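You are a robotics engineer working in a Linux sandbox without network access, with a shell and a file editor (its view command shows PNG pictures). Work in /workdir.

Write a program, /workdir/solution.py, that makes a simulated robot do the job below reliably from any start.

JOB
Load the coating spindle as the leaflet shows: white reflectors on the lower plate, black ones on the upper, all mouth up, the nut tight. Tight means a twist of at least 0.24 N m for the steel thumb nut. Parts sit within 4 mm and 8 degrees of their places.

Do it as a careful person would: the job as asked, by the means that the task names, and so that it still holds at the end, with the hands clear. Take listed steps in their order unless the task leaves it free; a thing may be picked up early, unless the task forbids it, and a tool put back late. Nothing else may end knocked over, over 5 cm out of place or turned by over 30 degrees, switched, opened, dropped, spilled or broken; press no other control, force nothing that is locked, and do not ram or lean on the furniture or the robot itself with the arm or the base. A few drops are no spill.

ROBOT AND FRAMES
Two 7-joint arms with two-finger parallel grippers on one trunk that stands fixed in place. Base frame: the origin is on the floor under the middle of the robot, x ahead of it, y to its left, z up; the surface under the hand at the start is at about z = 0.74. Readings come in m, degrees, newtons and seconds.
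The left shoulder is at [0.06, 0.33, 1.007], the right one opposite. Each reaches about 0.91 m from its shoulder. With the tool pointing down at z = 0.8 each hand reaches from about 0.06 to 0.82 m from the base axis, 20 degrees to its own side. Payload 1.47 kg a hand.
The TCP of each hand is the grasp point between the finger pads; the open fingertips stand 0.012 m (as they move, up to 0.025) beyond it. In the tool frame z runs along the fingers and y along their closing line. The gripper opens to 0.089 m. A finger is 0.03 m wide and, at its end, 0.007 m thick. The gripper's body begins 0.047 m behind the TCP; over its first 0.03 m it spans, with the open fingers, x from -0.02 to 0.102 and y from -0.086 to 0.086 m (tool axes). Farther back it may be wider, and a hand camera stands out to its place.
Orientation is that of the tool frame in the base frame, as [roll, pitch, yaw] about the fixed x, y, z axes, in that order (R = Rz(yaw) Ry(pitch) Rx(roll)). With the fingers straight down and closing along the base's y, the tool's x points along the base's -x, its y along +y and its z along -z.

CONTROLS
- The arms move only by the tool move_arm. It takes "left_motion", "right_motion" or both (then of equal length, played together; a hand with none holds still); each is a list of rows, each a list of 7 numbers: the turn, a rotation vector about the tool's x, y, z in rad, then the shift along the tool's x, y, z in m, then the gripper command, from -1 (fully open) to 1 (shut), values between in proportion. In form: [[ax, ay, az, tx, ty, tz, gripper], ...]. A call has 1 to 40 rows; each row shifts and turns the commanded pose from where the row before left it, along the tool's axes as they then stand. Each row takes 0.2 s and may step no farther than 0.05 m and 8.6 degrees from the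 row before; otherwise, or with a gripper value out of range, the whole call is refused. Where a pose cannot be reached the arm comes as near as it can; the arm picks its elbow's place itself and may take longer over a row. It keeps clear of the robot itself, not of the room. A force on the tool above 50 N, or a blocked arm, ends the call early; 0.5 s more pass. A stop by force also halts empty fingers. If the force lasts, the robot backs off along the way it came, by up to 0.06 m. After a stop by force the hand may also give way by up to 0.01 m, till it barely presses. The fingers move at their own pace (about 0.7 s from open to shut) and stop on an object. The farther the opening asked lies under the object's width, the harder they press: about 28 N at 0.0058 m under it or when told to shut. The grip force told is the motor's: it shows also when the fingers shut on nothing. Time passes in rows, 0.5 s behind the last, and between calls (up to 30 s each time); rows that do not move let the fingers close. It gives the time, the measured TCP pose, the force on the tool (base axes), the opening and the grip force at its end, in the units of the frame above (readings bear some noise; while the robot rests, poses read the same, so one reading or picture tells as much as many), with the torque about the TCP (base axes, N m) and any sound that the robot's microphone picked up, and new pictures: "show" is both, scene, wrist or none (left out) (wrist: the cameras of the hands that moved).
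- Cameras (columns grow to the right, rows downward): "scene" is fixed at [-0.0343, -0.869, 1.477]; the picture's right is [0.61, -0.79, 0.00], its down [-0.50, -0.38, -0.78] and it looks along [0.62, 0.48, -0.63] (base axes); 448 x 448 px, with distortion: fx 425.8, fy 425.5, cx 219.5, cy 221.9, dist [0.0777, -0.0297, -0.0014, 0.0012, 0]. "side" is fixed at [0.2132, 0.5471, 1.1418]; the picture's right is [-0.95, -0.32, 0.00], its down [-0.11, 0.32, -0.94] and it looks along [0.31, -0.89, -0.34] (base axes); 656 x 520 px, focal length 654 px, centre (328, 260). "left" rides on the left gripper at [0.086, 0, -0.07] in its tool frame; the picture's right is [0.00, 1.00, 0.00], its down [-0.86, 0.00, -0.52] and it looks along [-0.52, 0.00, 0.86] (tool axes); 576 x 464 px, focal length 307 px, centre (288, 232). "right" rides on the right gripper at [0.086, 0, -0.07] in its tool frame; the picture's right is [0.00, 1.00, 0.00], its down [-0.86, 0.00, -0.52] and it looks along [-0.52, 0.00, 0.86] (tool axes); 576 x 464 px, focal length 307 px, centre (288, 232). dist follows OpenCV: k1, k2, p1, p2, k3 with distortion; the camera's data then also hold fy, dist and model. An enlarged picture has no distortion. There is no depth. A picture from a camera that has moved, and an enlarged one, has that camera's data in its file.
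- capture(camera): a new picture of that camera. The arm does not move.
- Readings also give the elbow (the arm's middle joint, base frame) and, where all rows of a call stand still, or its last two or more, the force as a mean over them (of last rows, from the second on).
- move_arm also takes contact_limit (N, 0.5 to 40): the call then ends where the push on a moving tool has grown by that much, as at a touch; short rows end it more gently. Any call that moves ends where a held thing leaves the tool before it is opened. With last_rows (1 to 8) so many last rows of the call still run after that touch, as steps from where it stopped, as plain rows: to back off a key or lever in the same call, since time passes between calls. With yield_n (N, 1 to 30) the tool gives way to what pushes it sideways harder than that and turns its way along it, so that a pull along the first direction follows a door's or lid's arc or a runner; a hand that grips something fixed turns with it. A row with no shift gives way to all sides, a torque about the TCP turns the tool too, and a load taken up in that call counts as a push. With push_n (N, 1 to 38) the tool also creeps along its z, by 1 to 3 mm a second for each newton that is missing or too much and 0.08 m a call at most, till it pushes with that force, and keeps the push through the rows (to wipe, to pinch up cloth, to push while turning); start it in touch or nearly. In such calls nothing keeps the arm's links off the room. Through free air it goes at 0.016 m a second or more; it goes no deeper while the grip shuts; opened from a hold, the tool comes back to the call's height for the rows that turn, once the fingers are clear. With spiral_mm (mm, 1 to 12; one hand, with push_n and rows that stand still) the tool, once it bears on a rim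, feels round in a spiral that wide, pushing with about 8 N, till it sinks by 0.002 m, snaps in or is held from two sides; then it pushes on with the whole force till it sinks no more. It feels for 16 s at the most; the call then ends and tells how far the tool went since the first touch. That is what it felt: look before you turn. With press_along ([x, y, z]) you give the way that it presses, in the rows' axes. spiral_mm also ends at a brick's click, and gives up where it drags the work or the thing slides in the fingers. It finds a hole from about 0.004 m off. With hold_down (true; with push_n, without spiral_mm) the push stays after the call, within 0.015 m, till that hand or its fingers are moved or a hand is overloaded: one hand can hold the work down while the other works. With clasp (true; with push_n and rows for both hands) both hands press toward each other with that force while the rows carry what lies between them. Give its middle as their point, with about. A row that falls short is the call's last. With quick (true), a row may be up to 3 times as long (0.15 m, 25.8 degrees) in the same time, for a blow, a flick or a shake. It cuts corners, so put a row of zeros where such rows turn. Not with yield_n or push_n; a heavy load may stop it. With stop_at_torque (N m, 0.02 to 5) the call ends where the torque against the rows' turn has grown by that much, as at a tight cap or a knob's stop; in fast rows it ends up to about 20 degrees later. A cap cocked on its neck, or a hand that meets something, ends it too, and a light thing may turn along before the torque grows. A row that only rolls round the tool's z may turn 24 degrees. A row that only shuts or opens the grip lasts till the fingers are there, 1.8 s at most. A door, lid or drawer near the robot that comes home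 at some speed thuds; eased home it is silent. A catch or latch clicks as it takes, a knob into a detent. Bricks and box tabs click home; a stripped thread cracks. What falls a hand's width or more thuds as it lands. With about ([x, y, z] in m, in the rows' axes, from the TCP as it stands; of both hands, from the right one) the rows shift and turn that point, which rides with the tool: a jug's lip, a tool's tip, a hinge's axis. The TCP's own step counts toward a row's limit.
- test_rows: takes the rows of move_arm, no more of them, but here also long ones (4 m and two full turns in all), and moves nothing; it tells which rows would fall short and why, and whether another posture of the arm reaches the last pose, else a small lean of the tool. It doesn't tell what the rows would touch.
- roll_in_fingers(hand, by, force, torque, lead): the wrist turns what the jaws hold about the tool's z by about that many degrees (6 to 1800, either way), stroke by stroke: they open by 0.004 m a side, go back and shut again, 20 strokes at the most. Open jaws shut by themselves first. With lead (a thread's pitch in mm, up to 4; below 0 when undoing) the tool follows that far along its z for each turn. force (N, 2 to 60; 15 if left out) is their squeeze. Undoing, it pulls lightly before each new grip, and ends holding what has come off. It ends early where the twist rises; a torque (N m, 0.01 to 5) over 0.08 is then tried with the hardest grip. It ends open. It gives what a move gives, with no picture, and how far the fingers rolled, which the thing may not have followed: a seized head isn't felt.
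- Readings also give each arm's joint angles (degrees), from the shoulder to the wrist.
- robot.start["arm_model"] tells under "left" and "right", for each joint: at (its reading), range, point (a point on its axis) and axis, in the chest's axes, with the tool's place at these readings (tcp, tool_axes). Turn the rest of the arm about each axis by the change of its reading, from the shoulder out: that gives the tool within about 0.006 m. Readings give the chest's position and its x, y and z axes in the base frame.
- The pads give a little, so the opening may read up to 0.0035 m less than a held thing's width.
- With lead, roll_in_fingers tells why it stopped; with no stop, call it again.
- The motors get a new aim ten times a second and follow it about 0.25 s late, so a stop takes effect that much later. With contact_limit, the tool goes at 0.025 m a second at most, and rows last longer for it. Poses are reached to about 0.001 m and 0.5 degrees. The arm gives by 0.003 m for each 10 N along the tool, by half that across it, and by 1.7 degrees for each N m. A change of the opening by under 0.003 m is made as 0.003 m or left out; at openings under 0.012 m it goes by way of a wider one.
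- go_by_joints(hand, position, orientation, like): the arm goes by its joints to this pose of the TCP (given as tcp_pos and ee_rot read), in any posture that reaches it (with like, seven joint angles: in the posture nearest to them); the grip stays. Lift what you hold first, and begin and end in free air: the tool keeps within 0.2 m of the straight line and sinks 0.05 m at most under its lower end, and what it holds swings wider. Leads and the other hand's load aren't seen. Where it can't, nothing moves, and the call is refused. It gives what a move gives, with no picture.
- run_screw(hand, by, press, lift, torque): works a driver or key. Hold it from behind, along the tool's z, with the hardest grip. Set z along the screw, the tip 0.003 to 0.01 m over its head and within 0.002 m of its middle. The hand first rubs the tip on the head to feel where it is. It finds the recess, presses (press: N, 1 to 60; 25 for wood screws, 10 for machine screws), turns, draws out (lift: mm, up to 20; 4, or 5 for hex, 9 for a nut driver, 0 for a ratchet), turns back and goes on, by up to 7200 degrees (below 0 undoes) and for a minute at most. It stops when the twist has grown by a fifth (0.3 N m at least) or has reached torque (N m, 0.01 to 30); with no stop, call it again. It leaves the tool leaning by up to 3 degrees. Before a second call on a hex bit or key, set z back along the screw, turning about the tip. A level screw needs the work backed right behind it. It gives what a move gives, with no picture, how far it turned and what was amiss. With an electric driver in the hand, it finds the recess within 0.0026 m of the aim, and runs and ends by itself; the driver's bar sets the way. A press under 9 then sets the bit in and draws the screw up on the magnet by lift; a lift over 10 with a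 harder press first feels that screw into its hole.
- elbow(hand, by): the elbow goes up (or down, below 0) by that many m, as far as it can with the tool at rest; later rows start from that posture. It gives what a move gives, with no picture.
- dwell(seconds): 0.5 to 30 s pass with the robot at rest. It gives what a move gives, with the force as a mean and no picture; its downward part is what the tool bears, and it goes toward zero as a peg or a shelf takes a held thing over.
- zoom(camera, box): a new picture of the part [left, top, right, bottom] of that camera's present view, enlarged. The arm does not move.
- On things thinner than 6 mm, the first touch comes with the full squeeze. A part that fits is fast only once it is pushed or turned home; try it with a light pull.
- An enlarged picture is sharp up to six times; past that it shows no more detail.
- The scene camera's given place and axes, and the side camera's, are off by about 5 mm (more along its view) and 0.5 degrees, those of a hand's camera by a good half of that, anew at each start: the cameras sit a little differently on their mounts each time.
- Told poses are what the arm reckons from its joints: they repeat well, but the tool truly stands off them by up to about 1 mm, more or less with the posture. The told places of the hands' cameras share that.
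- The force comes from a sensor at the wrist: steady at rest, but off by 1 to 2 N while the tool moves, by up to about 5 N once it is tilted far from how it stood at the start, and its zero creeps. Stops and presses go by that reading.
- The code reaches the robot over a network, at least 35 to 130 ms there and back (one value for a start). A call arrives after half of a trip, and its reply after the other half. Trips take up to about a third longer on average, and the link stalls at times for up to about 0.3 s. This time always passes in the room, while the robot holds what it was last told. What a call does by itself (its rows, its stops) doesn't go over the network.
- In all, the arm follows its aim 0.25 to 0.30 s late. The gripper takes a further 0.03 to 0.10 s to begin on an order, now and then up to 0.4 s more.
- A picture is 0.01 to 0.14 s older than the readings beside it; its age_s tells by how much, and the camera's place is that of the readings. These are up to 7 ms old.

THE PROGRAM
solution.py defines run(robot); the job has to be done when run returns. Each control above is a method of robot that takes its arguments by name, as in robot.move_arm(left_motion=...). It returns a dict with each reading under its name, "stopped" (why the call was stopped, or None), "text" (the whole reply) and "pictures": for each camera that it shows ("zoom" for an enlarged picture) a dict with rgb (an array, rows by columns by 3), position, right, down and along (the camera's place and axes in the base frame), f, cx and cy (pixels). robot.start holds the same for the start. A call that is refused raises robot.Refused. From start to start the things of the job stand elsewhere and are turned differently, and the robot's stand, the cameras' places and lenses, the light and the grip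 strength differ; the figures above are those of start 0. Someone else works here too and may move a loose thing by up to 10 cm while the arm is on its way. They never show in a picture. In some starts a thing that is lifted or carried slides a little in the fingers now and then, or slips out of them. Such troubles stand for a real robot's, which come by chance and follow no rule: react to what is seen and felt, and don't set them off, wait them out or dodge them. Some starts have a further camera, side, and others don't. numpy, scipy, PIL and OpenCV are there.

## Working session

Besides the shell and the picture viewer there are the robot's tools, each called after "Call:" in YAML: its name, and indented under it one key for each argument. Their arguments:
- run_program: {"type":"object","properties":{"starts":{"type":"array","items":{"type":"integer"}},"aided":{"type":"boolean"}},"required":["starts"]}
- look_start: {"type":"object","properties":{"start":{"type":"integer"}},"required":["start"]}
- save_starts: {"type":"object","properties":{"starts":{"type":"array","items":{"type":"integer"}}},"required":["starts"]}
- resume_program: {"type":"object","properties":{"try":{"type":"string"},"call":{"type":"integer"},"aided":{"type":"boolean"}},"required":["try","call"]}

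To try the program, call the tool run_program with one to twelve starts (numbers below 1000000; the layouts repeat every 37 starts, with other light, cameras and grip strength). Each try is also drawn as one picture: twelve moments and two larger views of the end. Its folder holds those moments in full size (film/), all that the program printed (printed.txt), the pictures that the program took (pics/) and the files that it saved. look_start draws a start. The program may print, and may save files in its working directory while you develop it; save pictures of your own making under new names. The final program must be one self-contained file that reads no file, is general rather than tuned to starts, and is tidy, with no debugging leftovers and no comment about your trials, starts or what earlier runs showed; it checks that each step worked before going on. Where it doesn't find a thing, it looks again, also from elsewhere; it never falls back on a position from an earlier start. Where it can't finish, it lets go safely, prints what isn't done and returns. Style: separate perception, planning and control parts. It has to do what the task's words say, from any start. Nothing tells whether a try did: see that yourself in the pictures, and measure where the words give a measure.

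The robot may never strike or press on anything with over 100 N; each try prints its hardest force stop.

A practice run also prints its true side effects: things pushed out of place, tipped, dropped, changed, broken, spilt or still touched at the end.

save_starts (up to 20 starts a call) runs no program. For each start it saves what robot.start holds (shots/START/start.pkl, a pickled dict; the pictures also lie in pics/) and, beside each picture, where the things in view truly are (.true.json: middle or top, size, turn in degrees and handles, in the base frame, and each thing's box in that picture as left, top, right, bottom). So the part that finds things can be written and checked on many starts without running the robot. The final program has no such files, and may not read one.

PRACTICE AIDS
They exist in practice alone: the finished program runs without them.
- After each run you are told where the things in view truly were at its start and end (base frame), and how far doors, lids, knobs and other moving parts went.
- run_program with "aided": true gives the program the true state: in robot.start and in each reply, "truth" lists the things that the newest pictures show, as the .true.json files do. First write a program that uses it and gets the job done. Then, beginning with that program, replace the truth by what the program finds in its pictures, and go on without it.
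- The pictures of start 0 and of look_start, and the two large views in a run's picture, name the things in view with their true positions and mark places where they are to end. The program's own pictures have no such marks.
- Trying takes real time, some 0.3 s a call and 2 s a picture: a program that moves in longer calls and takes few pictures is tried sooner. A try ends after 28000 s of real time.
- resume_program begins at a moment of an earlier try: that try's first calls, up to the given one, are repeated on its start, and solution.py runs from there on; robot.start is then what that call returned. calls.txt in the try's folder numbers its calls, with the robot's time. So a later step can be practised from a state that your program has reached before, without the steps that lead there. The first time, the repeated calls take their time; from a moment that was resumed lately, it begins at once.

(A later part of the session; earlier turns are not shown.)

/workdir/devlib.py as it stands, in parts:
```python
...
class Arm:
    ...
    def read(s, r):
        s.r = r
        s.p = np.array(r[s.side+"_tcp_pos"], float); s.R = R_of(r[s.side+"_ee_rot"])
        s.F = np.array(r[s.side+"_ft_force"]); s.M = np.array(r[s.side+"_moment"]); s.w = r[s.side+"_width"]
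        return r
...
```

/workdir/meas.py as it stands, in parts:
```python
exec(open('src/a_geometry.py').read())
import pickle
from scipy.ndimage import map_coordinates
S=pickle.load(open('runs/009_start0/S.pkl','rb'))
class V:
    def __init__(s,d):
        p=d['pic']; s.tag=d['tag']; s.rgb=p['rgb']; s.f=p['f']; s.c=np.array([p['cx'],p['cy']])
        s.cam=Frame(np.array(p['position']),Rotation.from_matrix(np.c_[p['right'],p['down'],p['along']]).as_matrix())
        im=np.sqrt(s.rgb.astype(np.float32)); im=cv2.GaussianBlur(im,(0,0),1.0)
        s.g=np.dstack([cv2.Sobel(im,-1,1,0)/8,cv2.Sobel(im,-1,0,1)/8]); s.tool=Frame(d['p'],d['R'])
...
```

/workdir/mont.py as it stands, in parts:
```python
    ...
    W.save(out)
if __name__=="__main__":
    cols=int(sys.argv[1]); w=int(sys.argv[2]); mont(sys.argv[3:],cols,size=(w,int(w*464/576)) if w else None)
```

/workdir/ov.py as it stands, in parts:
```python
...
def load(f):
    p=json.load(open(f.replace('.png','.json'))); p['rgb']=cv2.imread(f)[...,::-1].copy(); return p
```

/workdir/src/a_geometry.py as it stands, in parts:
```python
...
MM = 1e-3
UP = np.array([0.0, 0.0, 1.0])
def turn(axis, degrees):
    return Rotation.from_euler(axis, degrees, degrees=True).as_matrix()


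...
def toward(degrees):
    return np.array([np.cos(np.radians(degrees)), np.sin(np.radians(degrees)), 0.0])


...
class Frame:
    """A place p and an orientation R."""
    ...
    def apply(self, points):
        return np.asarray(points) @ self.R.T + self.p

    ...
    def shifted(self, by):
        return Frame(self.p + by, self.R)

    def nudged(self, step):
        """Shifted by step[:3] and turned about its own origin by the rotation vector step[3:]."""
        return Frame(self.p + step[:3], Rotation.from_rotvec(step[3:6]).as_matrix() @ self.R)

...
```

View /workdir/m.png

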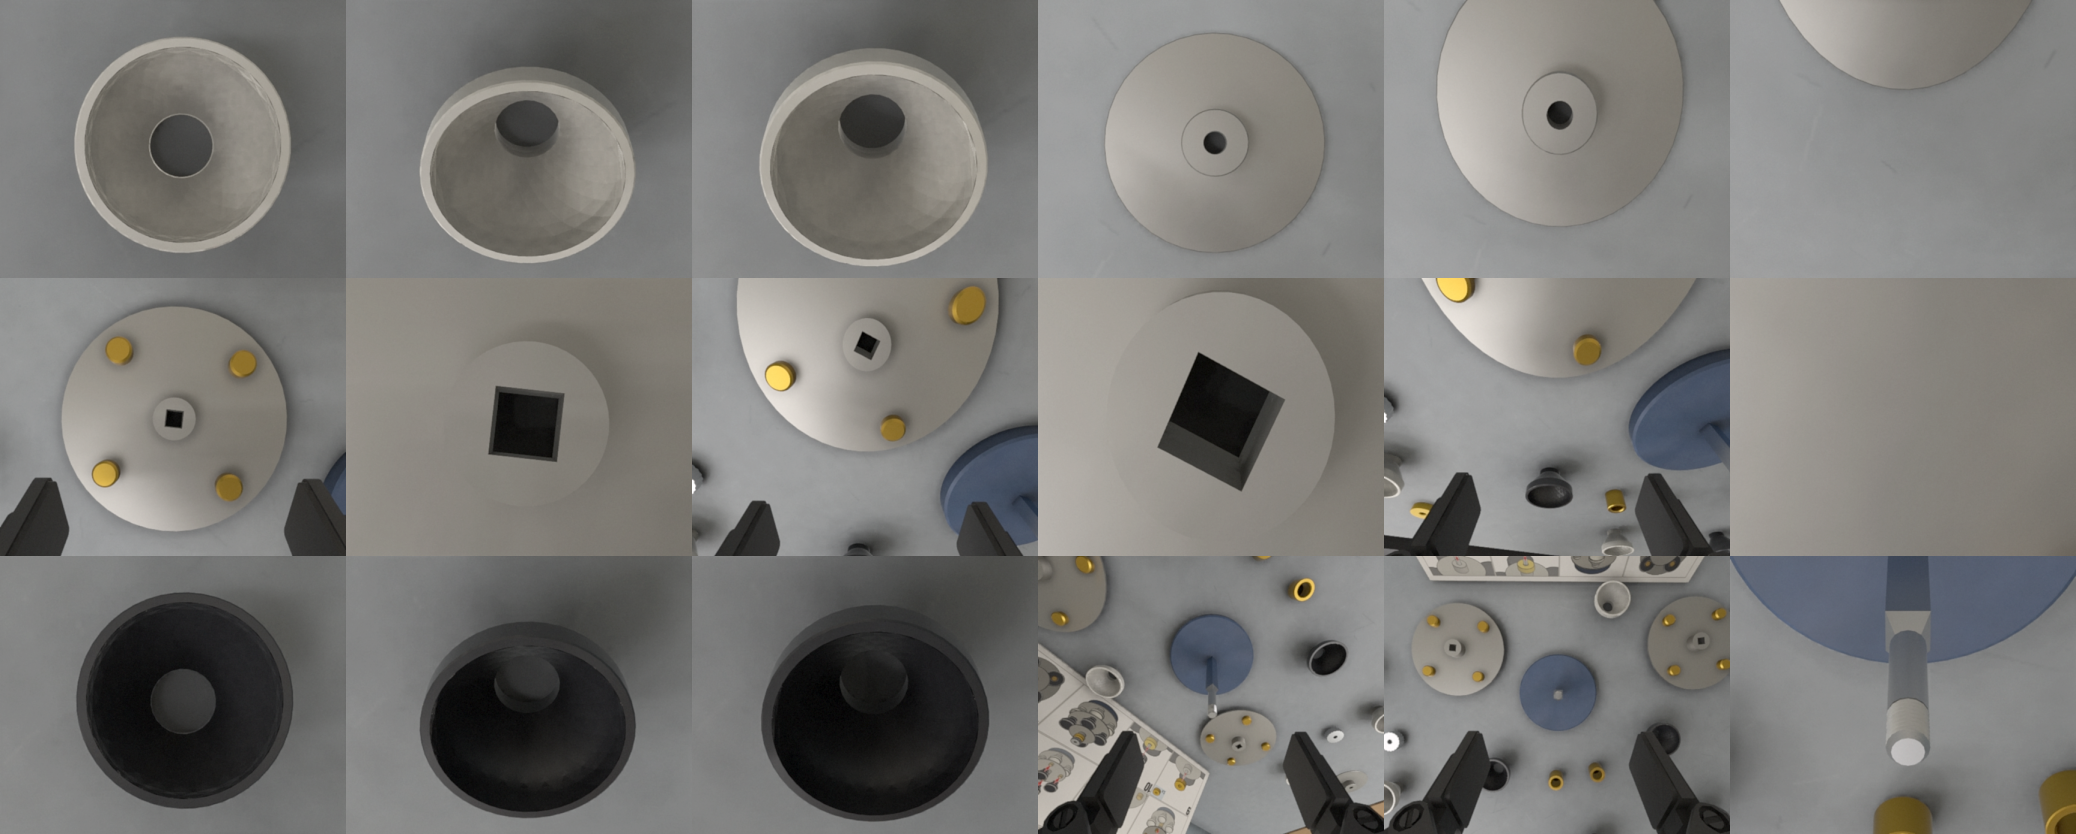

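```bash
cd /workdir; cat > src/a2_shapes.py <<'EOF'

def circle(radius, z, centre=(0.0, 0.0)):
    """Points and tangents of a level circle."""
    angle = np.linspace(0, 2 * np.pi, int(np.clip(radius * 3, 24, 96)), endpoint=False)
    out = np.c_[np.cos(angle), np.sin(angle), 0 * angle]
    return np.array([*centre, z]) + radius * out, np.cross(UP, out)


def segment(a, b, count=8):
    """Points and tangents of a straight edge, without its ends."""
    a, b = np.array(a, float), np.array(b, float)
    return a + np.linspace(0.12, 0.88, count)[:, None] * (b - a), np.tile((b - a) / np.linalg.norm(b - a), (count, 1))


def square(side, z):
    corners = [(x * side / 2, y * side / 2, z) for x, y in ((1, 1), (-1, 1), (-1, -1), (1, -1))]
    return [segment(corners[i - 1], corners[i]) for i in range(4)]


class Shape:
    """A turned part: its half section (radius, height) and the edges that show in pictures."""
    GRID = 10

    def __init__(self, section, edges):
        section = np.array(section, float)
        self.radius, self.height = section.max(0) * MM
        self.points = np.vstack([points for points, _ in edges]) * MM
        self.tangents = np.vstack([tangents for _, tangents in edges])
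        self.edge_index = np.concatenate([[i] * len(points) for i, (points, _) in enumerate(edges)])
        cells = np.round(section * self.GRID).astype(np.int32)
        solid = cv2.fillPoly(np.zeros(cells.max(0)[::-1] + 3, np.uint8), [cells], 1)
        self.solid = cv2.erode(solid, np.ones((3, 3), np.uint8)).astype(bool)

    def hides(self, points, eye):
        """Which of the points the part hides from the eye, all in the part's own frame."""
        rays = (eye - points) / np.linalg.norm(eye - points, axis=1, keepdims=True)
        along = (points[:, None] + np.geomspace(0.5 * MM, 0.12, 60)[:, None] * rays[:, None]) / MM * self.GRID
        r = np.minimum(np.hypot(along[..., 0], along[..., 1]).round().astype(int), self.solid.shape[1] - 1)
        z = np.clip(along[..., 2].round().astype(int), -1, self.solid.shape[0] - 1)
        return self.solid[z, r].any(1)

EOF
cat > src/b_view.py <<'EOF'

# ====================================================================================== perception

class View:
    """A picture with the camera's pose. Pixel (0, 0) is the middle of the first pixel."""

    def __init__(self, picture, mount_error, hand=None):
        self.rgb = np.asarray(picture["rgb"], np.uint8)
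        self.f = picture["f"]
        self.centre = np.array([picture["cx"], picture["cy"]]) - 0.5
        axes = Rotation.from_matrix(np.c_[picture["right"], picture["down"], picture["along"]]).as_matrix()
        self.told = Frame(np.array(picture["position"]), axes)
        self.hand = hand
        self.size = np.array(self.rgb.shape[1::-1])
        self.gradients = {}
        self.correct(mount_error)

    def correct(self, mount_error):
        self.camera = self.told @ Frame(np.zeros(3)).nudged(mount_error)

    def project(self, points):
        local = self.camera.local(points)
        return self.f * local[..., :2] / np.maximum(local[..., 2:], MM) + self.centre

    def scale(self, point):
        """Pixels to the metre at that point."""
        return self.f / max(self.camera.local(point)[2], 0.02)

    def normals(self, points, tangents):
        step = self.project(points + 0.1 * MM * tangents) - self.project(points)
        return step[:, ::-1] * [1, -1] / (np.linalg.norm(step, axis=1, keepdims=True) + 1e-9)

    def shows(self, points, border=3):
        """Which points lie inside the picture and not behind the fingers."""
        pixels = self.project(points)
        inside = ((pixels > border) & (pixels < self.size - 1 - border)).all(1)
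        return inside & ~self.hand.hides(points, self.camera.p) if self.hand else inside

    def edge_strength(self, pixels, normals, blur):
        """The change of colour across the normals, in units of the picture's own grain."""
        if blur not in self.gradients:
            smooth = cv2.GaussianBlur(np.sqrt(self.rgb.astype(np.float32)), (0, 0), blur)
            dx, dy = cv2.Sobel(smooth, -1, 1, 0), cv2.Sobel(smooth, -1, 0, 1)
            grain = np.percentile(np.linalg.norm(dx[::3, ::3], axis=2), 40) + 0.03 / blur
            self.gradients[blur] = dx / grain, dy / grain
        dx, dy = (cv2.remap(g, pixels.astype(np.float32), None, cv2.INTER_LINEAR) for g in self.gradients[blur])
        return np.linalg.norm(dx * normals[..., :1] + dy * normals[..., 1:], axis=-1)


def visible_edges(view, shape, pose):
    return view.shows(pose.apply(shape.points)) & ~shape.hides(shape.points, pose.local(view.camera.p))


@dataclass
class EdgeMatch:
    """Edge points of a shape, and where one view shows them."""
    view: View
    index: np.ndarray
    points: np.ndarray
    pixels: np.ndarray
    normals: np.ndarray
    weights: np.ndarray
    sought: int

    def misses(self, pose):
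        """How far, in millimetres, the shape's edges at that pose lie from those in the picture."""
        off = ((self.view.project(pose.apply(self.points)) - self.pixels) * self.normals).sum(1)
        return off / self.view.scale(pose.p) / MM


def match_edges(view, shape, pose, reach):
    """For each visible edge point, the nearest clear edge of the picture within reach of it."""
    index = np.flatnonzero(visible_edges(view, shape, pose))
    points = pose.apply(shape.points[index])
    pixels, normals = view.project(points), view.normals(points, shape.tangents[index] @ pose.R.T)
    span = max(reach * view.scale(pose.p), 1.5)
    offsets = np.linspace(-span, span, 21)
    if not len(index):
        return EdgeMatch(view, index, points, pixels, normals, np.zeros(0), 0)
    strength = view.edge_strength(pixels[:, None] + offsets[:, None] * normals[:, None], normals[:, None],
                                  0.9 if span < 7 else 1.6)
    left, mid, right = strength[:, :-2], strength[:, 1:-1], strength[:, 2:]
    peaks = np.where((mid > left) & (mid >= right), mid * np.exp(-(offsets[1:-1] / span) ** 2), 0)
    rows, best = np.arange(len(index)), peaks.argmax(1)
    left, mid, right = left[rows, best], mid[rows, best], right[rows, best]
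    found = (peaks[rows, best] > 0) & (mid > 3)
    offset = offsets[best + 1] + 0.05 * span * (left - right) / np.minimum(left - 2 * mid + right, -1e-6)
    pixels = pixels + offset[:, None] * normals
    return EdgeMatch(view, index[found], shape.points[index[found]], pixels[found], normals[found],
                     (mid / (mid + 8))[found], len(index))

EOF
cat > geo.py <<'EOF'
for f in ('a_geometry','a2_shapes','b_view'): exec(open(f'src/{f}.py').read())
import pickle
S=pickle.load(open('runs/009_start0/S.pkl','rb'))
G={ 'spacer':([(7.8,0),(12,0),(12,22),(7.8,22)],[(12,21.4),(8.8,22),(7.8,21)],[0.53,-0.454]),
 'white':([(9.3,0),(12,0),(12,7),(26,25),(26,33),(23.4,33),(23.4,25),(9.3,7)],[(26,32.5),(23.4,33),(9.3,7)],[0.406,-0.455]),
 'black':([(9.3,0),(12,0),(12,7),(26,25),(26,33),(23.4,33),(23.4,25),(9.3,7)],[(26,32.5),(23.4,33),(9.3,7)],[0.46,-0.634]),
 'ring':([(4.5,0),(17,0),(17,10),(4.5,10)],[(17,9.3),(17,0.5),(4.5,9)],[0.384,-0.145]),
 'nut':([(4,0),(10,0),(10,4),(15.5,4),(15.5,14),(4,14)],[(4.1,14),(15.5,14)],[0.577,-0.116]),
 'shield':([(4.5,0),(45,0),(45,2),(13,2),(13,14),(4.5,14)],[(45,1.5),(4.5,14),(13,13.5)],[0.61,0.069]),
 'plate':([(0,0),(20,0),(20,10),(74,10),(74,13),(13,13),(13,27),(0,27)],[(74,13),(13,27)],[0.728,-0.228]),
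 'cal':([(0,0),(62,0),(62,18),(4,18),(4,151),(0,151)],[(62,16),(2.8,151)],[0.66,-0.39])}
SH={k:Shape(v[0],[circle(*c) for c in v[1]]) for k,v in G.items()}
name=lambda t:{'hub':'plate','cal_tip':'cal'}.get(t,t)
views=[View(d['pic'],np.zeros(6)) for d in S]; tags=[name(d['tag']) for d in S]
def coarse(v,sh,pose,R=0.008,st=0.0004):
    vis=visible_edges(v,sh,pose); P=pose.apply(sh.points[vis]); n=v.normals(P,sh.tangents[vis])
    if vis.sum()<20: return None
    g=np.arange(-R,R,st); D=np.array([(x,y,0) for x in g for y in g])
    s=v.edge_strength(v.project(P[None]+D[:,None]),n[None],1.6); sc=(s/(s+10)).mean(1); return pose.shifted(D[sc.argmax()])
keys=list(G); X0=np.r_[np.zeros(6),np.concatenate([G[k][2] for k in keys]),0.74]
pose=lambda X,k:Frame(np.r_[X[6+2*keys.index(k):][:2],X[-1]])
loc=[coarse(v,SH[t],pose(X0,t)) for v,t in zip(views,tags)]
use=[i for i in range(len(views)) if loc[i] is not None and i not in (32,37,38,34,36)]
X=X0.copy(); M={i:match_edges(views[i],SH[tags[i]],loc[i],0.0012) for i in use}
for it in range(4):
    def res(X):
        for i in use: views[i].correct(X[:6])
        return np.concatenate([M[i].misses(pose(X,tags[i]))*M[i].weights for i in use])
    X=least_squares(res,X,loss='cauchy',f_scale=0.3,x_scale=1e-3).x; res(X)
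    loc={i:least_squares(lambda d:M[i].misses(pose(X,tags[i]).shifted(np.r_[d,0]*MM))*M[i].weights,np.zeros(2),loss='cauchy',f_scale=0.15).x for i in use}
    M={i:match_edges(views[i],SH[tags[i]],pose(X,tags[i]).shifted(np.r_[loc[i],0]*MM),0.0008) for i in use}
if __name__=="__main__":
  print('cal',(X[:3]/MM).round(2),np.degrees(X[3:6]).round(3),'z',X[-1].round(5),((X-X0)[6:-1]/MM).round(1))
  print(' '.join(f"{i}{tags[i][:2]}({loc[i][0]:.2f},{loc[i][1]:.2f})" for i in use))
  out=[]
  for k in keys:
    sh=SH[k]; rr=np.arange(0,sh.radius/MM+3,0.1); zz=np.arange(-2,min(sh.height/MM,35)+3,0.1)
    if k in('shield','plate'): rr=np.r_[rr[:200],rr[-100:]]
    if k=='cal': rr=np.r_[rr[:100],rr[-100:]]; zz=np.r_[zz[:250],np.arange(137,153,0.1)]
    acc=np.zeros((len(zz),len(rr),3))
    for j,i in enumerate([i for i in use if tags[i]==k]):
        v=views[i]; p=pose(X,k).shifted(np.r_[loc[i],0]*MM); a=np.linspace(0,2*np.pi,60,endpoint=False)
        for zi,z in enumerate(zz):
            P=p.p+MM*np.stack([rr[:,None]*np.cos(a),rr[:,None]*np.sin(a),np.full((len(rr),60),z)],-1)
            T=np.broadcast_to(np.c_[-np.sin(a),np.cos(a),0*a],P.shape)
            n=v.normals(P.reshape(-1,3),T.reshape(-1,3)).reshape(len(rr),60,2)
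            s=v.edge_strength(v.project(P),n,0.9); acc[zi,:,j%3]+=(s/(s+15)).mean(1)
    from scipy.ndimage import maximum_filter
    a=acc.sum(2); pk=np.argwhere((a==maximum_filter(a,7))&(a>0.45*a.max()))
    print(k,[(round(float(rr[c]),1),round(float(zz[r]),1),round(float(a[r,c]/a.max()),2)) for r,c in sorted(pk,key=lambda x:-a[x[0],x[1]])[:12]])
    im=np.zeros((420,300,3)); im[:len(zz),:len(rr)]=acc/acc.max(); out.append((255*im[::-1]).astype(np.uint8))
  cv2.imwrite('m.png',np.vstack([np.hstack(out[:4]),np.hstack(out[4:])]))
EOF
time python3 geo.py
```

```text
cal [-0.5   0.22  1.21] [ 0.793 -0.448 -0.286] z 0.74036 [ 1.   0.1  0.9  0.   0.9 -0.4  0.4  1.2  1.   0.8  0.5  1.5  1.3  1.7
  0.7  1. ]
0ca(-6.51,1.28) 1ca(-6.93,1.74) 2ca(1.52,0.72) 3ca(1.34,-1.93) 4ca(0.05,0.46) 5ca(0.04,-0.39) 6ca(-0.06,0.03) 7ca(0.31,0.18) 8ca(2.00,-0.39) 9ca(1.76,-0.46) 10ca(-4.32,2.47) 11ca(-0.14,-0.35) 12ca(2.12,7.77) 13ca(3.81,8.22) 14ca(-0.07,0.16) 15ca(-0.04,-0.14) 16ca(-4.72,3.69) 17ca(-5.87,7.17) 18sp(0.07,-0.10) 19sp(0.03,0.05) 20sp(-0.16,0.12) 21wh(-0.02,0.02) 22wh(0.02,0.01) 23wh(-0.01,0.03) 24ri(-0.01,0.26) 25ri(0.14,-0.02) 26ri(-0.10,-0.19) 27nu(-0.13,0.02) 28nu(0.20,0.04) 29nu(-0.16,-0.14) 30sh(-0.15,-0.08) 31sh(0.13,0.06) 33pl(0.19,0.27) 35pl(-0.03,-0.48) 39bl(-0.02,-0.08) 40bl(0.16,-0.05) 41bl(-0.16,0.28)
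spacer [(7.7, 20.9, 1.0), (12.0, 21.4, 0.99), (11.5, 22.1, 0.93), (8.6, 22.1, 0.93), (7.0, 18.5, 0.68), (6.8, 22.5, 0.65), (7.6, 23.8, 0.64), (6.9, 19.4, 0.64), (8.8, 18.8, 0.57), (7.5, 0.6, 0.56), (7.2, 11.5, 0.56), (7.2, 10.8, 0.55)]
white [(26.0, 32.6, 1.0), (23.6, 33.0, 0.94), (8.8, 6.0, 0.92), (9.0, -0.4, 0.77), (26.8, 27.9, 0.75), (8.9, 2.0, 0.61), (23.3, 35.9, 0.61), (25.2, 22.2, 0.52), (24.4, 27.7, 0.52), (8.4, 9.6, 0.52), (8.4, 10.4, 0.51), (8.3, 12.1, 0.51)]
black [(26.0, 32.5, 1.0), (23.5, 33.1, 0.98), (9.0, 6.4, 0.81), (26.8, 28.0, 0.72), (23.2, 35.9, 0.66), (25.1, 22.4, 0.57), (27.1, 25.6, 0.54), (9.1, -0.2, 0.53), (8.8, 12.1, 0.53), (8.9, 10.9, 0.53), (8.7, 14.5, 0.52), (24.2, 29.0, 0.52)]
ring [(4.5, 9.1, 1.0), (17.0, 9.5, 0.9), (5.6, 10.1, 0.86), (16.5, 10.2, 0.82), (4.3, 7.5, 0.71), (4.4, 12.3, 0.67), (4.5, 0.9, 0.64), (0.0, 0.3, 0.59), (0.0, -0.4, 0.57), (17.5, 1.8, 0.57), (2.6, 4.9, 0.53), (2.8, 4.4, 0.53)]
nut [(4.2, 14.2, 1.0), (0.0, 6.3, 0.63), (15.4, 13.9, 0.55), (0.0, 9.0, 0.54), (0.8, 7.7, 0.53), (4.3, 1.0, 0.49), (4.0, 11.1, 0.49), (14.9, 14.1, 0.47)]
shield [(4.4, 14.1, 1.0), (4.2, 4.9, 0.9), (12.4, 14.2, 0.74), (12.5, 13.0, 0.73), (12.8, 15.8, 0.7), (13.2, 8.9, 0.7), (13.1, 9.8, 0.69), (13.3, 8.0, 0.69), (45.5, -1.5, 0.6), (44.5, 2.7, 0.58), (44.7, 2.0, 0.58), (13.8, -1.1, 0.54)]
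plate [(5.6, 28.2, 1.0), (5.6, 27.4, 1.0), (6.0, -0.8, 0.93), (5.3, 6.6, 0.93), (5.3, 7.0, 0.93), (5.3, 6.0, 0.93), (5.3, 7.4, 0.93), (5.2, 8.7, 0.92), (5.8, 2.2, 0.92), (5.3, 10.2, 0.92), (5.4, 4.4, 0.92), (5.5, 15.4, 0.92)]
cal [(2.9, 151.0, 1.0), (0.0, 146.6, 0.79), (3.8, 149.7, 0.78), (4.3, 140.1, 0.69), (2.9, 146.9, 0.68), (3.0, 142.8, 0.65), (2.9, 144.2, 0.64), (4.2, 144.9, 0.62), (3.2, 137.5, 0.6), (4.3, 137.1, 0.59), (1.5, 145.2, 0.56), (0.0, 144.2, 0.51)]
real	0m25.295s
user	0m26.244s
sys	0m0.575s
```

```bash
cd /workdir; python3 - <<'EOF'
s=open('geo.py').read()
s=s.replace("views=[View(d['pic'],np.zeros(6)) for d in S]","views=[View(d['pic'],np.r_[-.0005,.0002,.0012,np.radians([.79,-.45,-.29])]) for d in S]")
s=s.replace("R=0.008,st=0.0004","R=0.004,st=0.0003").replace("[(62,16),(2.8,151)]","[(62,16),(2.9,151),(4,149.8),(62,0.5)]").replace("(9.3,7)],[0.4","(8.9,6.1)],[0.4").replace("(23.4,33),(8.9","(23.55,33),(8.9")
s=s.replace("rr=np.r_[rr[:100],rr[-100:]]","rr=np.r_[rr[:100],rr[-100:]]").replace("if k in('shield','plate'): rr=np.r_[rr[:200],rr[-100:]]","if k in('shield','plate'): rr=np.r_[rr[90:200],rr[-100:]]")
s=s.replace("  out=[]\n","""  out=[]
  for i in range(len(views)): views[i].correct(X[:6])
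  pickle.dump(X,open('X0.pkl','wb'))
""")
open('geo.py','w').write(s)
EOF
python3 geo.py
```

```text
cal [ 0.22 -0.24  1.16] [ 0.608 -0.745 -0.537] z 0.74017 [ 0.9  0.3  0.8  0.2  0.8 -0.2  0.3  1.4  0.8  0.9  0.3  1.7  1.   1.9
  0.8  1.1]
0ca(0.36,0.02) 1ca(0.01,-0.04) 2ca(0.70,1.16) 3ca(-0.16,0.45) 4ca(0.35,1.09) 5ca(0.09,-0.20) 6ca(0.00,-0.07) 7ca(0.05,-0.06) 8ca(0.78,0.35) 9ca(0.24,-0.24) 10ca(0.13,-0.49) 11ca(-0.15,-0.14) 12ca(0.32,2.20) 13ca(0.05,0.40) 14ca(0.08,-0.31) 15ca(-0.11,-0.12) 16ca(-2.35,0.95) 17ca(-0.45,0.33) 18sp(0.08,-0.07) 19sp(-0.02,0.01) 20sp(-0.13,0.08) 21wh(0.01,0.04) 22wh(-0.07,-0.01) 23wh(0.01,-0.03) 24ri(-0.02,0.28) 25ri(0.08,-0.03) 26ri(-0.07,-0.23) 27nu(-0.13,0.08) 28nu(0.16,-0.00) 29nu(-0.12,-0.14) 30sh(-0.13,-0.18) 31sh(0.17,0.16) 33pl(0.08,0.27) 35pl(0.00,-0.42) 39bl(0.03,-0.06) 40bl(0.10,-0.09) 41bl(-0.12,0.19)
spacer [(7.7, 21.0, 1.0), (12.0, 21.4, 0.98), (8.7, 22.0, 0.93), (11.5, 22.1, 0.91), (7.0, 18.6, 0.66), (6.8, 22.5, 0.65), (7.6, 23.9, 0.64), (6.9, 19.4, 0.62), (8.8, 18.9, 0.57), (7.2, 11.7, 0.54), (13.1, 2.7, 0.54), (8.1, 12.9, 0.54)]
white [(26.0, 32.7, 1.0), (23.7, 32.9, 0.95), (8.8, 6.1, 0.9), (9.0, -0.2, 0.75), (26.9, 27.9, 0.74), (23.4, 35.9, 0.61), (25.3, 22.2, 0.56), (24.5, 27.6, 0.55), (22.6, 34.4, 0.51), (7.7, 2.8, 0.51), (8.2, 14.7, 0.5), (8.3, 12.2, 0.5)]
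black [(26.0, 32.5, 1.0), (23.6, 33.0, 0.99), (9.0, 6.5, 0.71), (26.8, 28.2, 0.71), (23.3, 35.9, 0.65), (25.2, 22.2, 0.58), (27.2, 25.1, 0.53), (24.2, 29.0, 0.53), (27.3, 24.3, 0.53), (24.5, 27.0, 0.53), (9.0, 9.3, 0.52), (9.2, -0.1, 0.52)]
ring [(4.5, 9.1, 1.0), (17.0, 9.6, 0.9), (5.6, 10.1, 0.86), (16.6, 10.3, 0.8), (4.3, 7.5, 0.71), (4.3, 12.5, 0.68), (4.5, 1.0, 0.63), (0.0, 0.4, 0.59), (0.0, -0.3, 0.57), (17.7, 2.3, 0.56), (17.5, 1.8, 0.56), (2.6, 4.9, 0.53)]
nut [(4.2, 14.3, 1.0), (0.0, 6.3, 0.63), (15.4, 14.0, 0.54), (0.0, 9.0, 0.54), (0.8, 7.7, 0.53), (4.3, 0.9, 0.51), (15.6, 12.9, 0.48), (14.9, 14.2, 0.48)]
shield [(12.5, 13.3, 1.0), (12.4, 14.2, 0.99), (12.7, 16.1, 0.97), (13.0, 11.1, 0.95), (13.1, 10.1, 0.95), (13.2, 9.2, 0.95), (13.3, 8.3, 0.94), (45.3, -0.6, 0.83), (44.4, 3.2, 0.81), (44.8, 1.4, 0.81), (44.7, 1.9, 0.81), (13.7, 0.1, 0.74)]
plate [(13.1, 27.0, 1.0), (13.2, 26.1, 1.0), (73.8, 14.1, 0.9), (68.7, 27.1, 0.79), (14.2, 14.1, 0.76), (14.2, 13.4, 0.76), (14.3, 11.6, 0.76), (14.4, 10.5, 0.76), (14.5, 9.2, 0.75), (14.7, 6.4, 0.75), (15.0, 2.8, 0.74), (15.2, -1.4, 0.74)]
cal [(3.0, 151.1, 1.0), (4.0, 149.7, 0.97), (4.3, 140.3, 0.88), (4.2, 141.2, 0.84), (4.2, 142.4, 0.81), (4.1, 147.5, 0.79), (4.2, 143.7, 0.77), (4.1, 146.1, 0.77), (4.1, 144.8, 0.76), (3.9, 152.3, 0.73), (3.1, 148.4, 0.72), (3.3, 142.3, 0.72)]
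```

View /workdir/m.png

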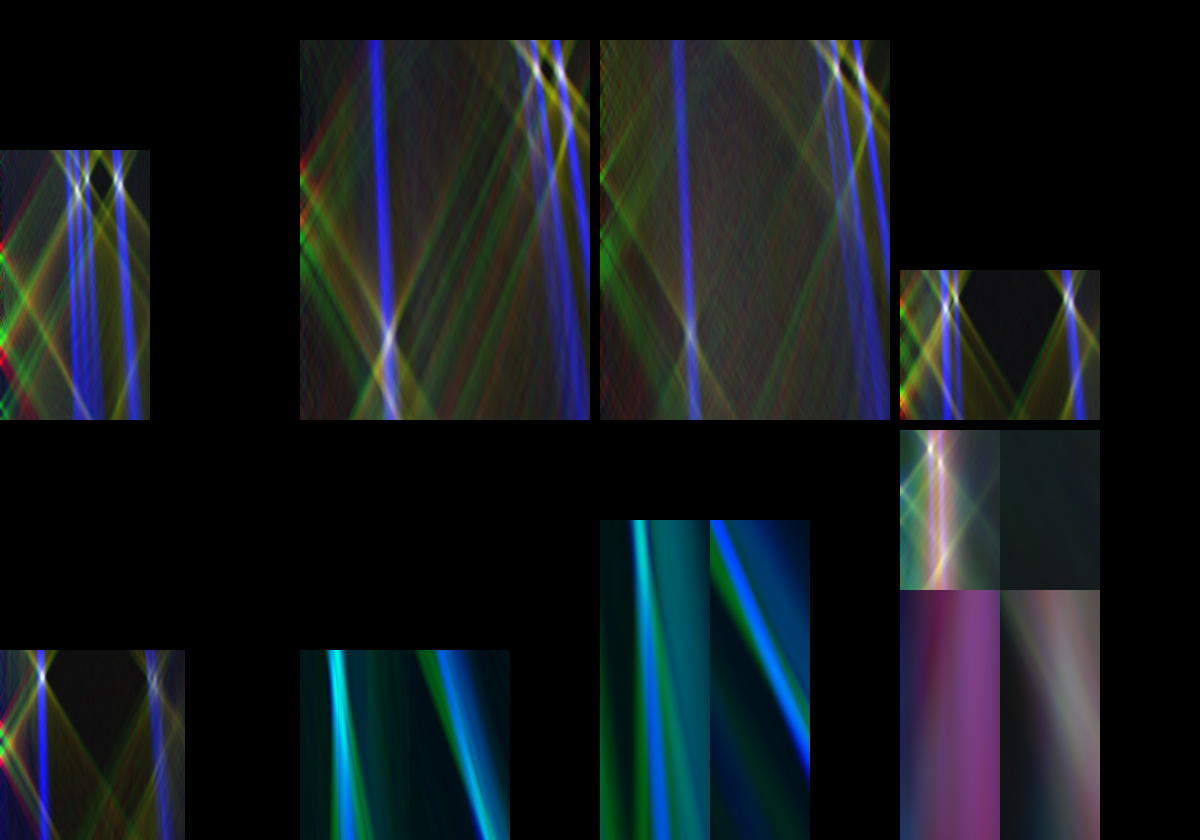

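```bash
cd /workdir; cat > geo2.py <<'EOF'
for f in ('a_geometry','a2_shapes','b_view'): exec(open(f'src/{f}.py').read())
import pickle
S=pickle.load(open('runs/009_start0/S.pkl','rb')); X=pickle.load(open('X0.pkl','rb'))
views=[View(d['pic'],X[:6]) for d in S]
def onz(v,uv,z):
    d=v.camera.R@np.r_[(np.array(uv)-v.centre)/v.f,1]; return v.camera.p+d*(z-v.camera.p[2])/d[2]
def draw(v,pose,edges,k=1):
    im=cv2.resize((255*(v.rgb/255)**0.7).astype(np.uint8),None,fx=k,fy=k,interpolation=cv2.INTER_CUBIC)
    for P,_ in edges:
        for u in v.project(pose.apply(P*MM)): cv2.circle(im,tuple(((u+.5)*k-.5).round().astype(int).tolist()),1,(255,0,0),-1)
    return im
def fitgeo(make,g0,idx,pose,reach=(1.5,0.8,0.5),section=[(0,0),(1,0),(1,1),(0,1)],free=2):
    g=np.array(g0,float); n=len(g); x=np.r_[g,0,np.zeros(2*len(idx))]
    P=lambda x,j:pose.nudged(np.r_[x[n+1+2*j:][:2]*MM,0,0,0,np.radians(x[n])])
    for r in reach:
        M=[match_edges(views[i],Shape(section,make(x[:n])),P(x,j),r*MM) for j,i in enumerate(idx)]
        def res(x):
            pts=np.vstack([p for p,_ in make(x[:n])])*MM
            return np.r_[np.concatenate([replace(m,points=pts[m.index]).misses(P(x,j))*m.weights for j,m in enumerate(M)]),0.02*(x[:n]-g),0.02*x[n:]]
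        x=least_squares(res,x,loss='cauchy',f_scale=0.1).x
    print(x[:n].round(2),'yaw',x[n].round(2),x[n+1:].round(2)); return x[:n],[P(x,j) for j in range(len(idx))]
def circ(r,z,n,c=(0,0)):
    a=np.linspace(0,2*np.pi,n,endpoint=False); o=np.c_[np.cos(a),np.sin(a),0*a]; return np.array([*c,z])+r*o,np.cross(UP,o)
mk=lambda g:[circ(74,g[0],90),circ(g[1],27,40)]+square(g[2],27)+[circ(g[4],g[5],24,g[3]*toward(45+90*k)[:2]) for k in range(4)]+[circ(g[6],g[7],24,g[3]*toward(45+90*k)[:2]) for k in range(4)]
pp=Frame(np.array([0.729,-0.2261,0.7402]),turn('z',-96))
g,ps=fitgeo(mk,[13,13,10.8,56,7.3,22,8.5,20.8],[33,34,35,36],pp)
o=[draw(views[i],p,mk(g)) for i,p in zip([33,34,35,36],ps)]
sp=Frame(np.array([0.6608,-0.3889,0.7402]))
mk2=lambda g:[circ(62,g[0],90),circ(g[1],g[2],90),circ(3,151,24),circ(4,149.7,24)]+square(10,g[3])+square(10,g[2])
o+= [draw(views[i],sp,mk2([16,60,18,112])) for i in (5,7,9,11)]
o+= [draw(views[i],sp,mk2([16,60,18,112]),3)[(slice(200,664) if i!=8 else slice(450,914)),576:1152] for i in (4,6,8,16)]
cv2.imwrite('m.png',np.vstack([np.hstack(o[i:i+4]) for i in (0,4,8)])[...,::-1])
EOF
python3 geo2.py
```

```text
[13.62 13.14 10.89 56.71  7.27 21.9   8.56 18.81] yaw -0.03 [ 0.23  0.41 -0.06 -0.15  0.05 -0.42  0.21 -0.24]
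```

View /workdir/m.png

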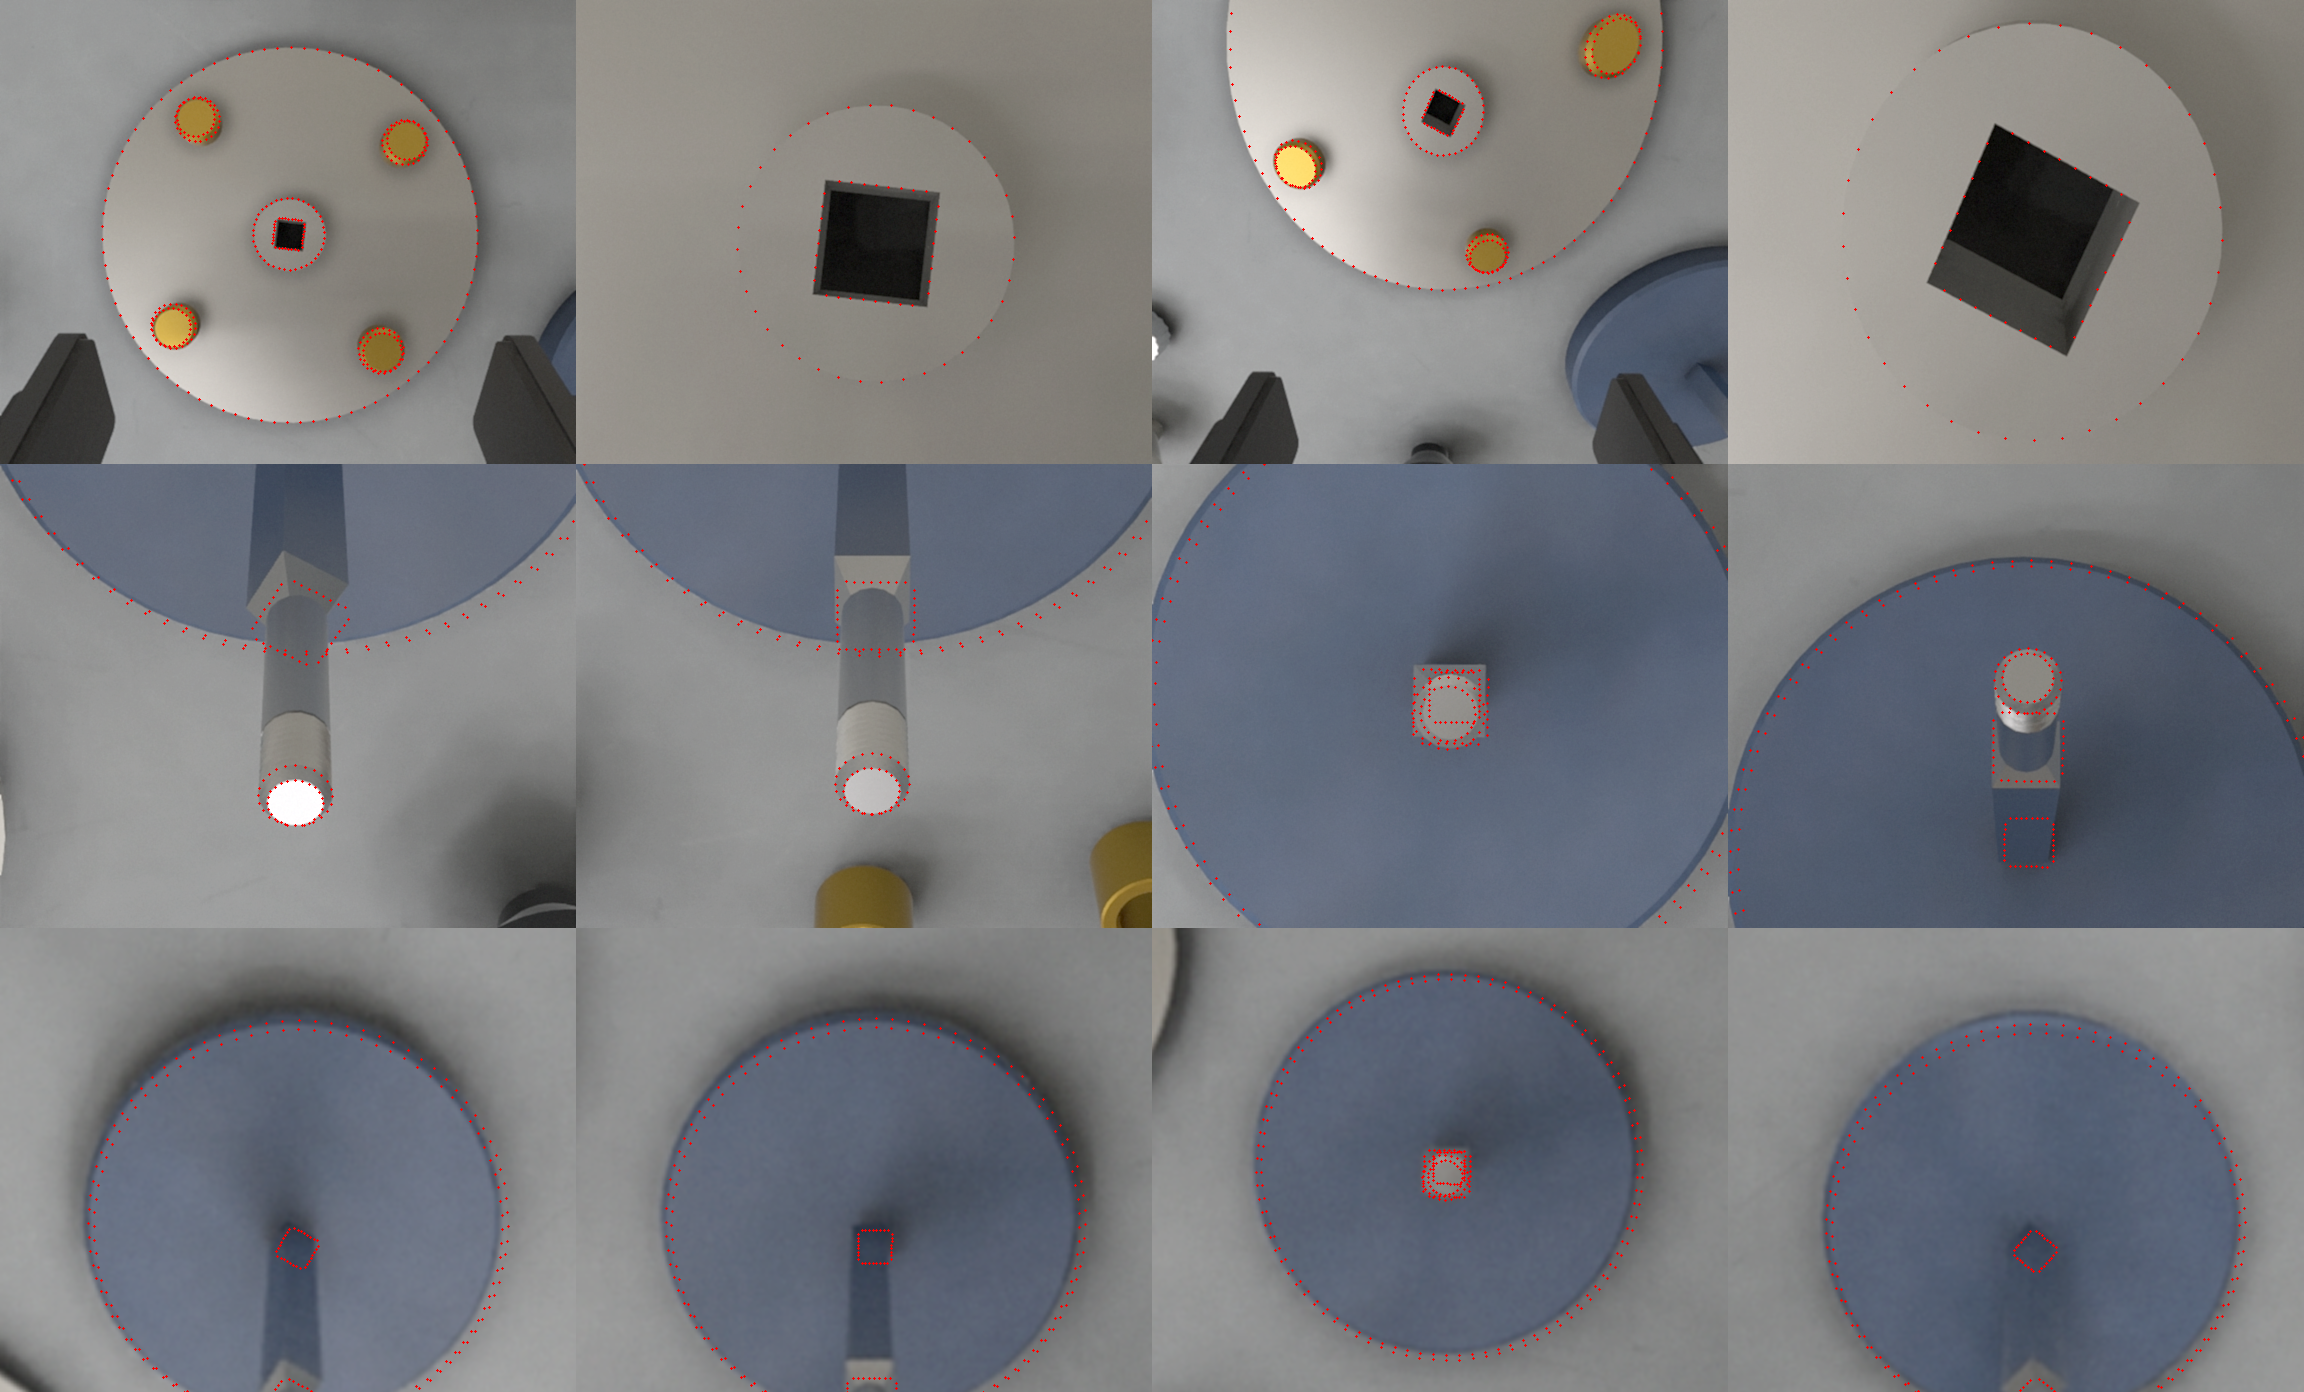

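```bash
cd /workdir; cat > geo3.py <<'EOF'
exec(open('geo2.py').read().split('mk=lambda')[0])
def vert(side,z0,z1): return [segment((x*side/2,y*side/2,z0),(x*side/2,y*side/2,z1),10) for x in(1,-1) for y in (1,-1)]
mk=lambda g:[circ(62,g[0],90),circ(g[1],g[2],90),circ(g[5],151,24),circ(4,g[6],24)]+square(g[4],g[3])+vert(g[4],30,100)
mkp=lambda g:[circ(74,13.5,90),circ(13.1,27,40)]+square(10.9,27)+[circ(7.3,22,24,56.6*toward(45+90*k)[:2]) for k in range(4)]
sec=[(0,0),(62,0),(62,14),(60,16),(4.9,16),(4.9,106),(4,112),(4,149.7),(3,151),(0,151)]
g=np.array([14,60,16,106,10.2,3,149.7]); idx=list(range(18)); n=len(g)
x=np.r_[g,0,X[:3]/MM,np.degrees(X[3:6]),660.8,-388.9,740.2,np.zeros(27)]
def st(x):
    for v in views: v.correct(np.r_[x[n+1:n+4]*MM,np.radians(x[n+4:n+7])])
    return [Frame((x[n+7:n+10]+x[n+10+3*(i//2):][:3])*MM,turn('z',x[n])) for i in idx]
for r in (2.5,2,1.2,0.8,0.5,0.5):
    P=st(x); sh=Shape(sec,mk(x[:n])); M=[match_edges(views[i],sh,P[i],r*MM) for i in idx]
    def res(x):
        P=st(x); pts=np.vstack([p for p,_ in mk(x[:n])])*MM
        return np.r_[np.concatenate([replace(m,points=pts[m.index]).misses(P[j])*m.weights*(1 if j%2 else 0.3) for j,m in enumerate(M)]),0.02*(x[:n]-g),0.02*x[n:n+7],0.3*x[n+10:]]
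    x=least_squares(res,x,loss='cauchy',f_scale=0.1*max(1,r)).x
    print(x[:n+10].round(2))
print(x[n+10:].reshape(-1,3).round(2).tolist())
P=st(x); o=[draw(views[i],P[i],mk(x[:n])) for i in (5,9,11,15)]
cv2.imwrite('m.png',np.hstack(o)[...,::-1])
X[:6]=np.r_[x[n+1:n+4]*MM,np.radians(x[n+4:n+7])]; pickle.dump(X,open('X1.pkl','wb'))
EOF
python3 geo3.py
```

```text
[ 1.3410e+01  6.1050e+01  1.4920e+01  1.0470e+02  1.0240e+01  3.0700e+00
  1.4954e+02  2.9000e-01 -1.0400e+00 -1.3200e+00  7.0000e-02  2.4000e-01
 -3.1000e-01 -1.2000e-01  6.6065e+02 -3.8864e+02  7.4014e+02]
[ 1.6370e+01  6.1790e+01  1.4330e+01  1.0428e+02  1.0200e+01  3.0900e+00
  1.4930e+02  3.3000e-01 -1.7000e+00 -2.0800e+00 -1.4500e+00  6.0000e-02
 -1.2000e-01 -3.1000e-01  6.6061e+02 -3.8856e+02  7.3957e+02]
[ 1.4150e+01  6.2030e+01  1.3800e+01  1.0398e+02  1.0220e+01  3.0900e+00
  1.4938e+02  1.7000e-01 -1.6200e+00 -2.1000e+00 -2.5200e+00  6.0000e-02
 -1.3000e-01 -2.8000e-01  6.6070e+02 -3.8862e+02  7.3984e+02]
[ 1.3850e+01  6.1990e+01  1.3880e+01  1.0395e+02  1.0230e+01  3.0800e+00
  1.4941e+02  1.8000e-01 -1.6100e+00 -2.1300e+00 -2.6600e+00  5.0000e-02
 -1.3000e-01 -2.9000e-01  6.6071e+02 -3.8861e+02  7.3989e+02]
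[ 1.3850e+01  6.1980e+01  1.3890e+01  1.0392e+02  1.0230e+01  3.0800e+00
  1.4943e+02  1.1000e-01 -1.6200e+00 -2.1500e+00 -2.6900e+00  4.0000e-02
 -1.3000e-01 -2.8000e-01  6.6072e+02 -3.8860e+02  7.3989e+02]
[ 1.3840e+01  6.1980e+01  1.3880e+01  1.0392e+02  1.0230e+01  3.0800e+00
  1.4941e+02  2.0000e-02 -1.6400e+00 -2.1600e+00 -2.7100e+00  4.0000e-02
 -1.3000e-01 -2.7000e-01  6.6072e+02 -3.8860e+02  7.3989e+02]
[[0.6, 0.03, -0.2], [-0.0, 0.03, 4.61], [0.12, 0.15, -0.18], [-0.11, -0.09, 0.03], [0.79, -0.39, 5.13], [-0.88, -0.4, 4.84], [-0.05, 0.15, 0.16], [-0.05, 0.04, 3.67], [-1.66, 1.83, 3.62]]
```

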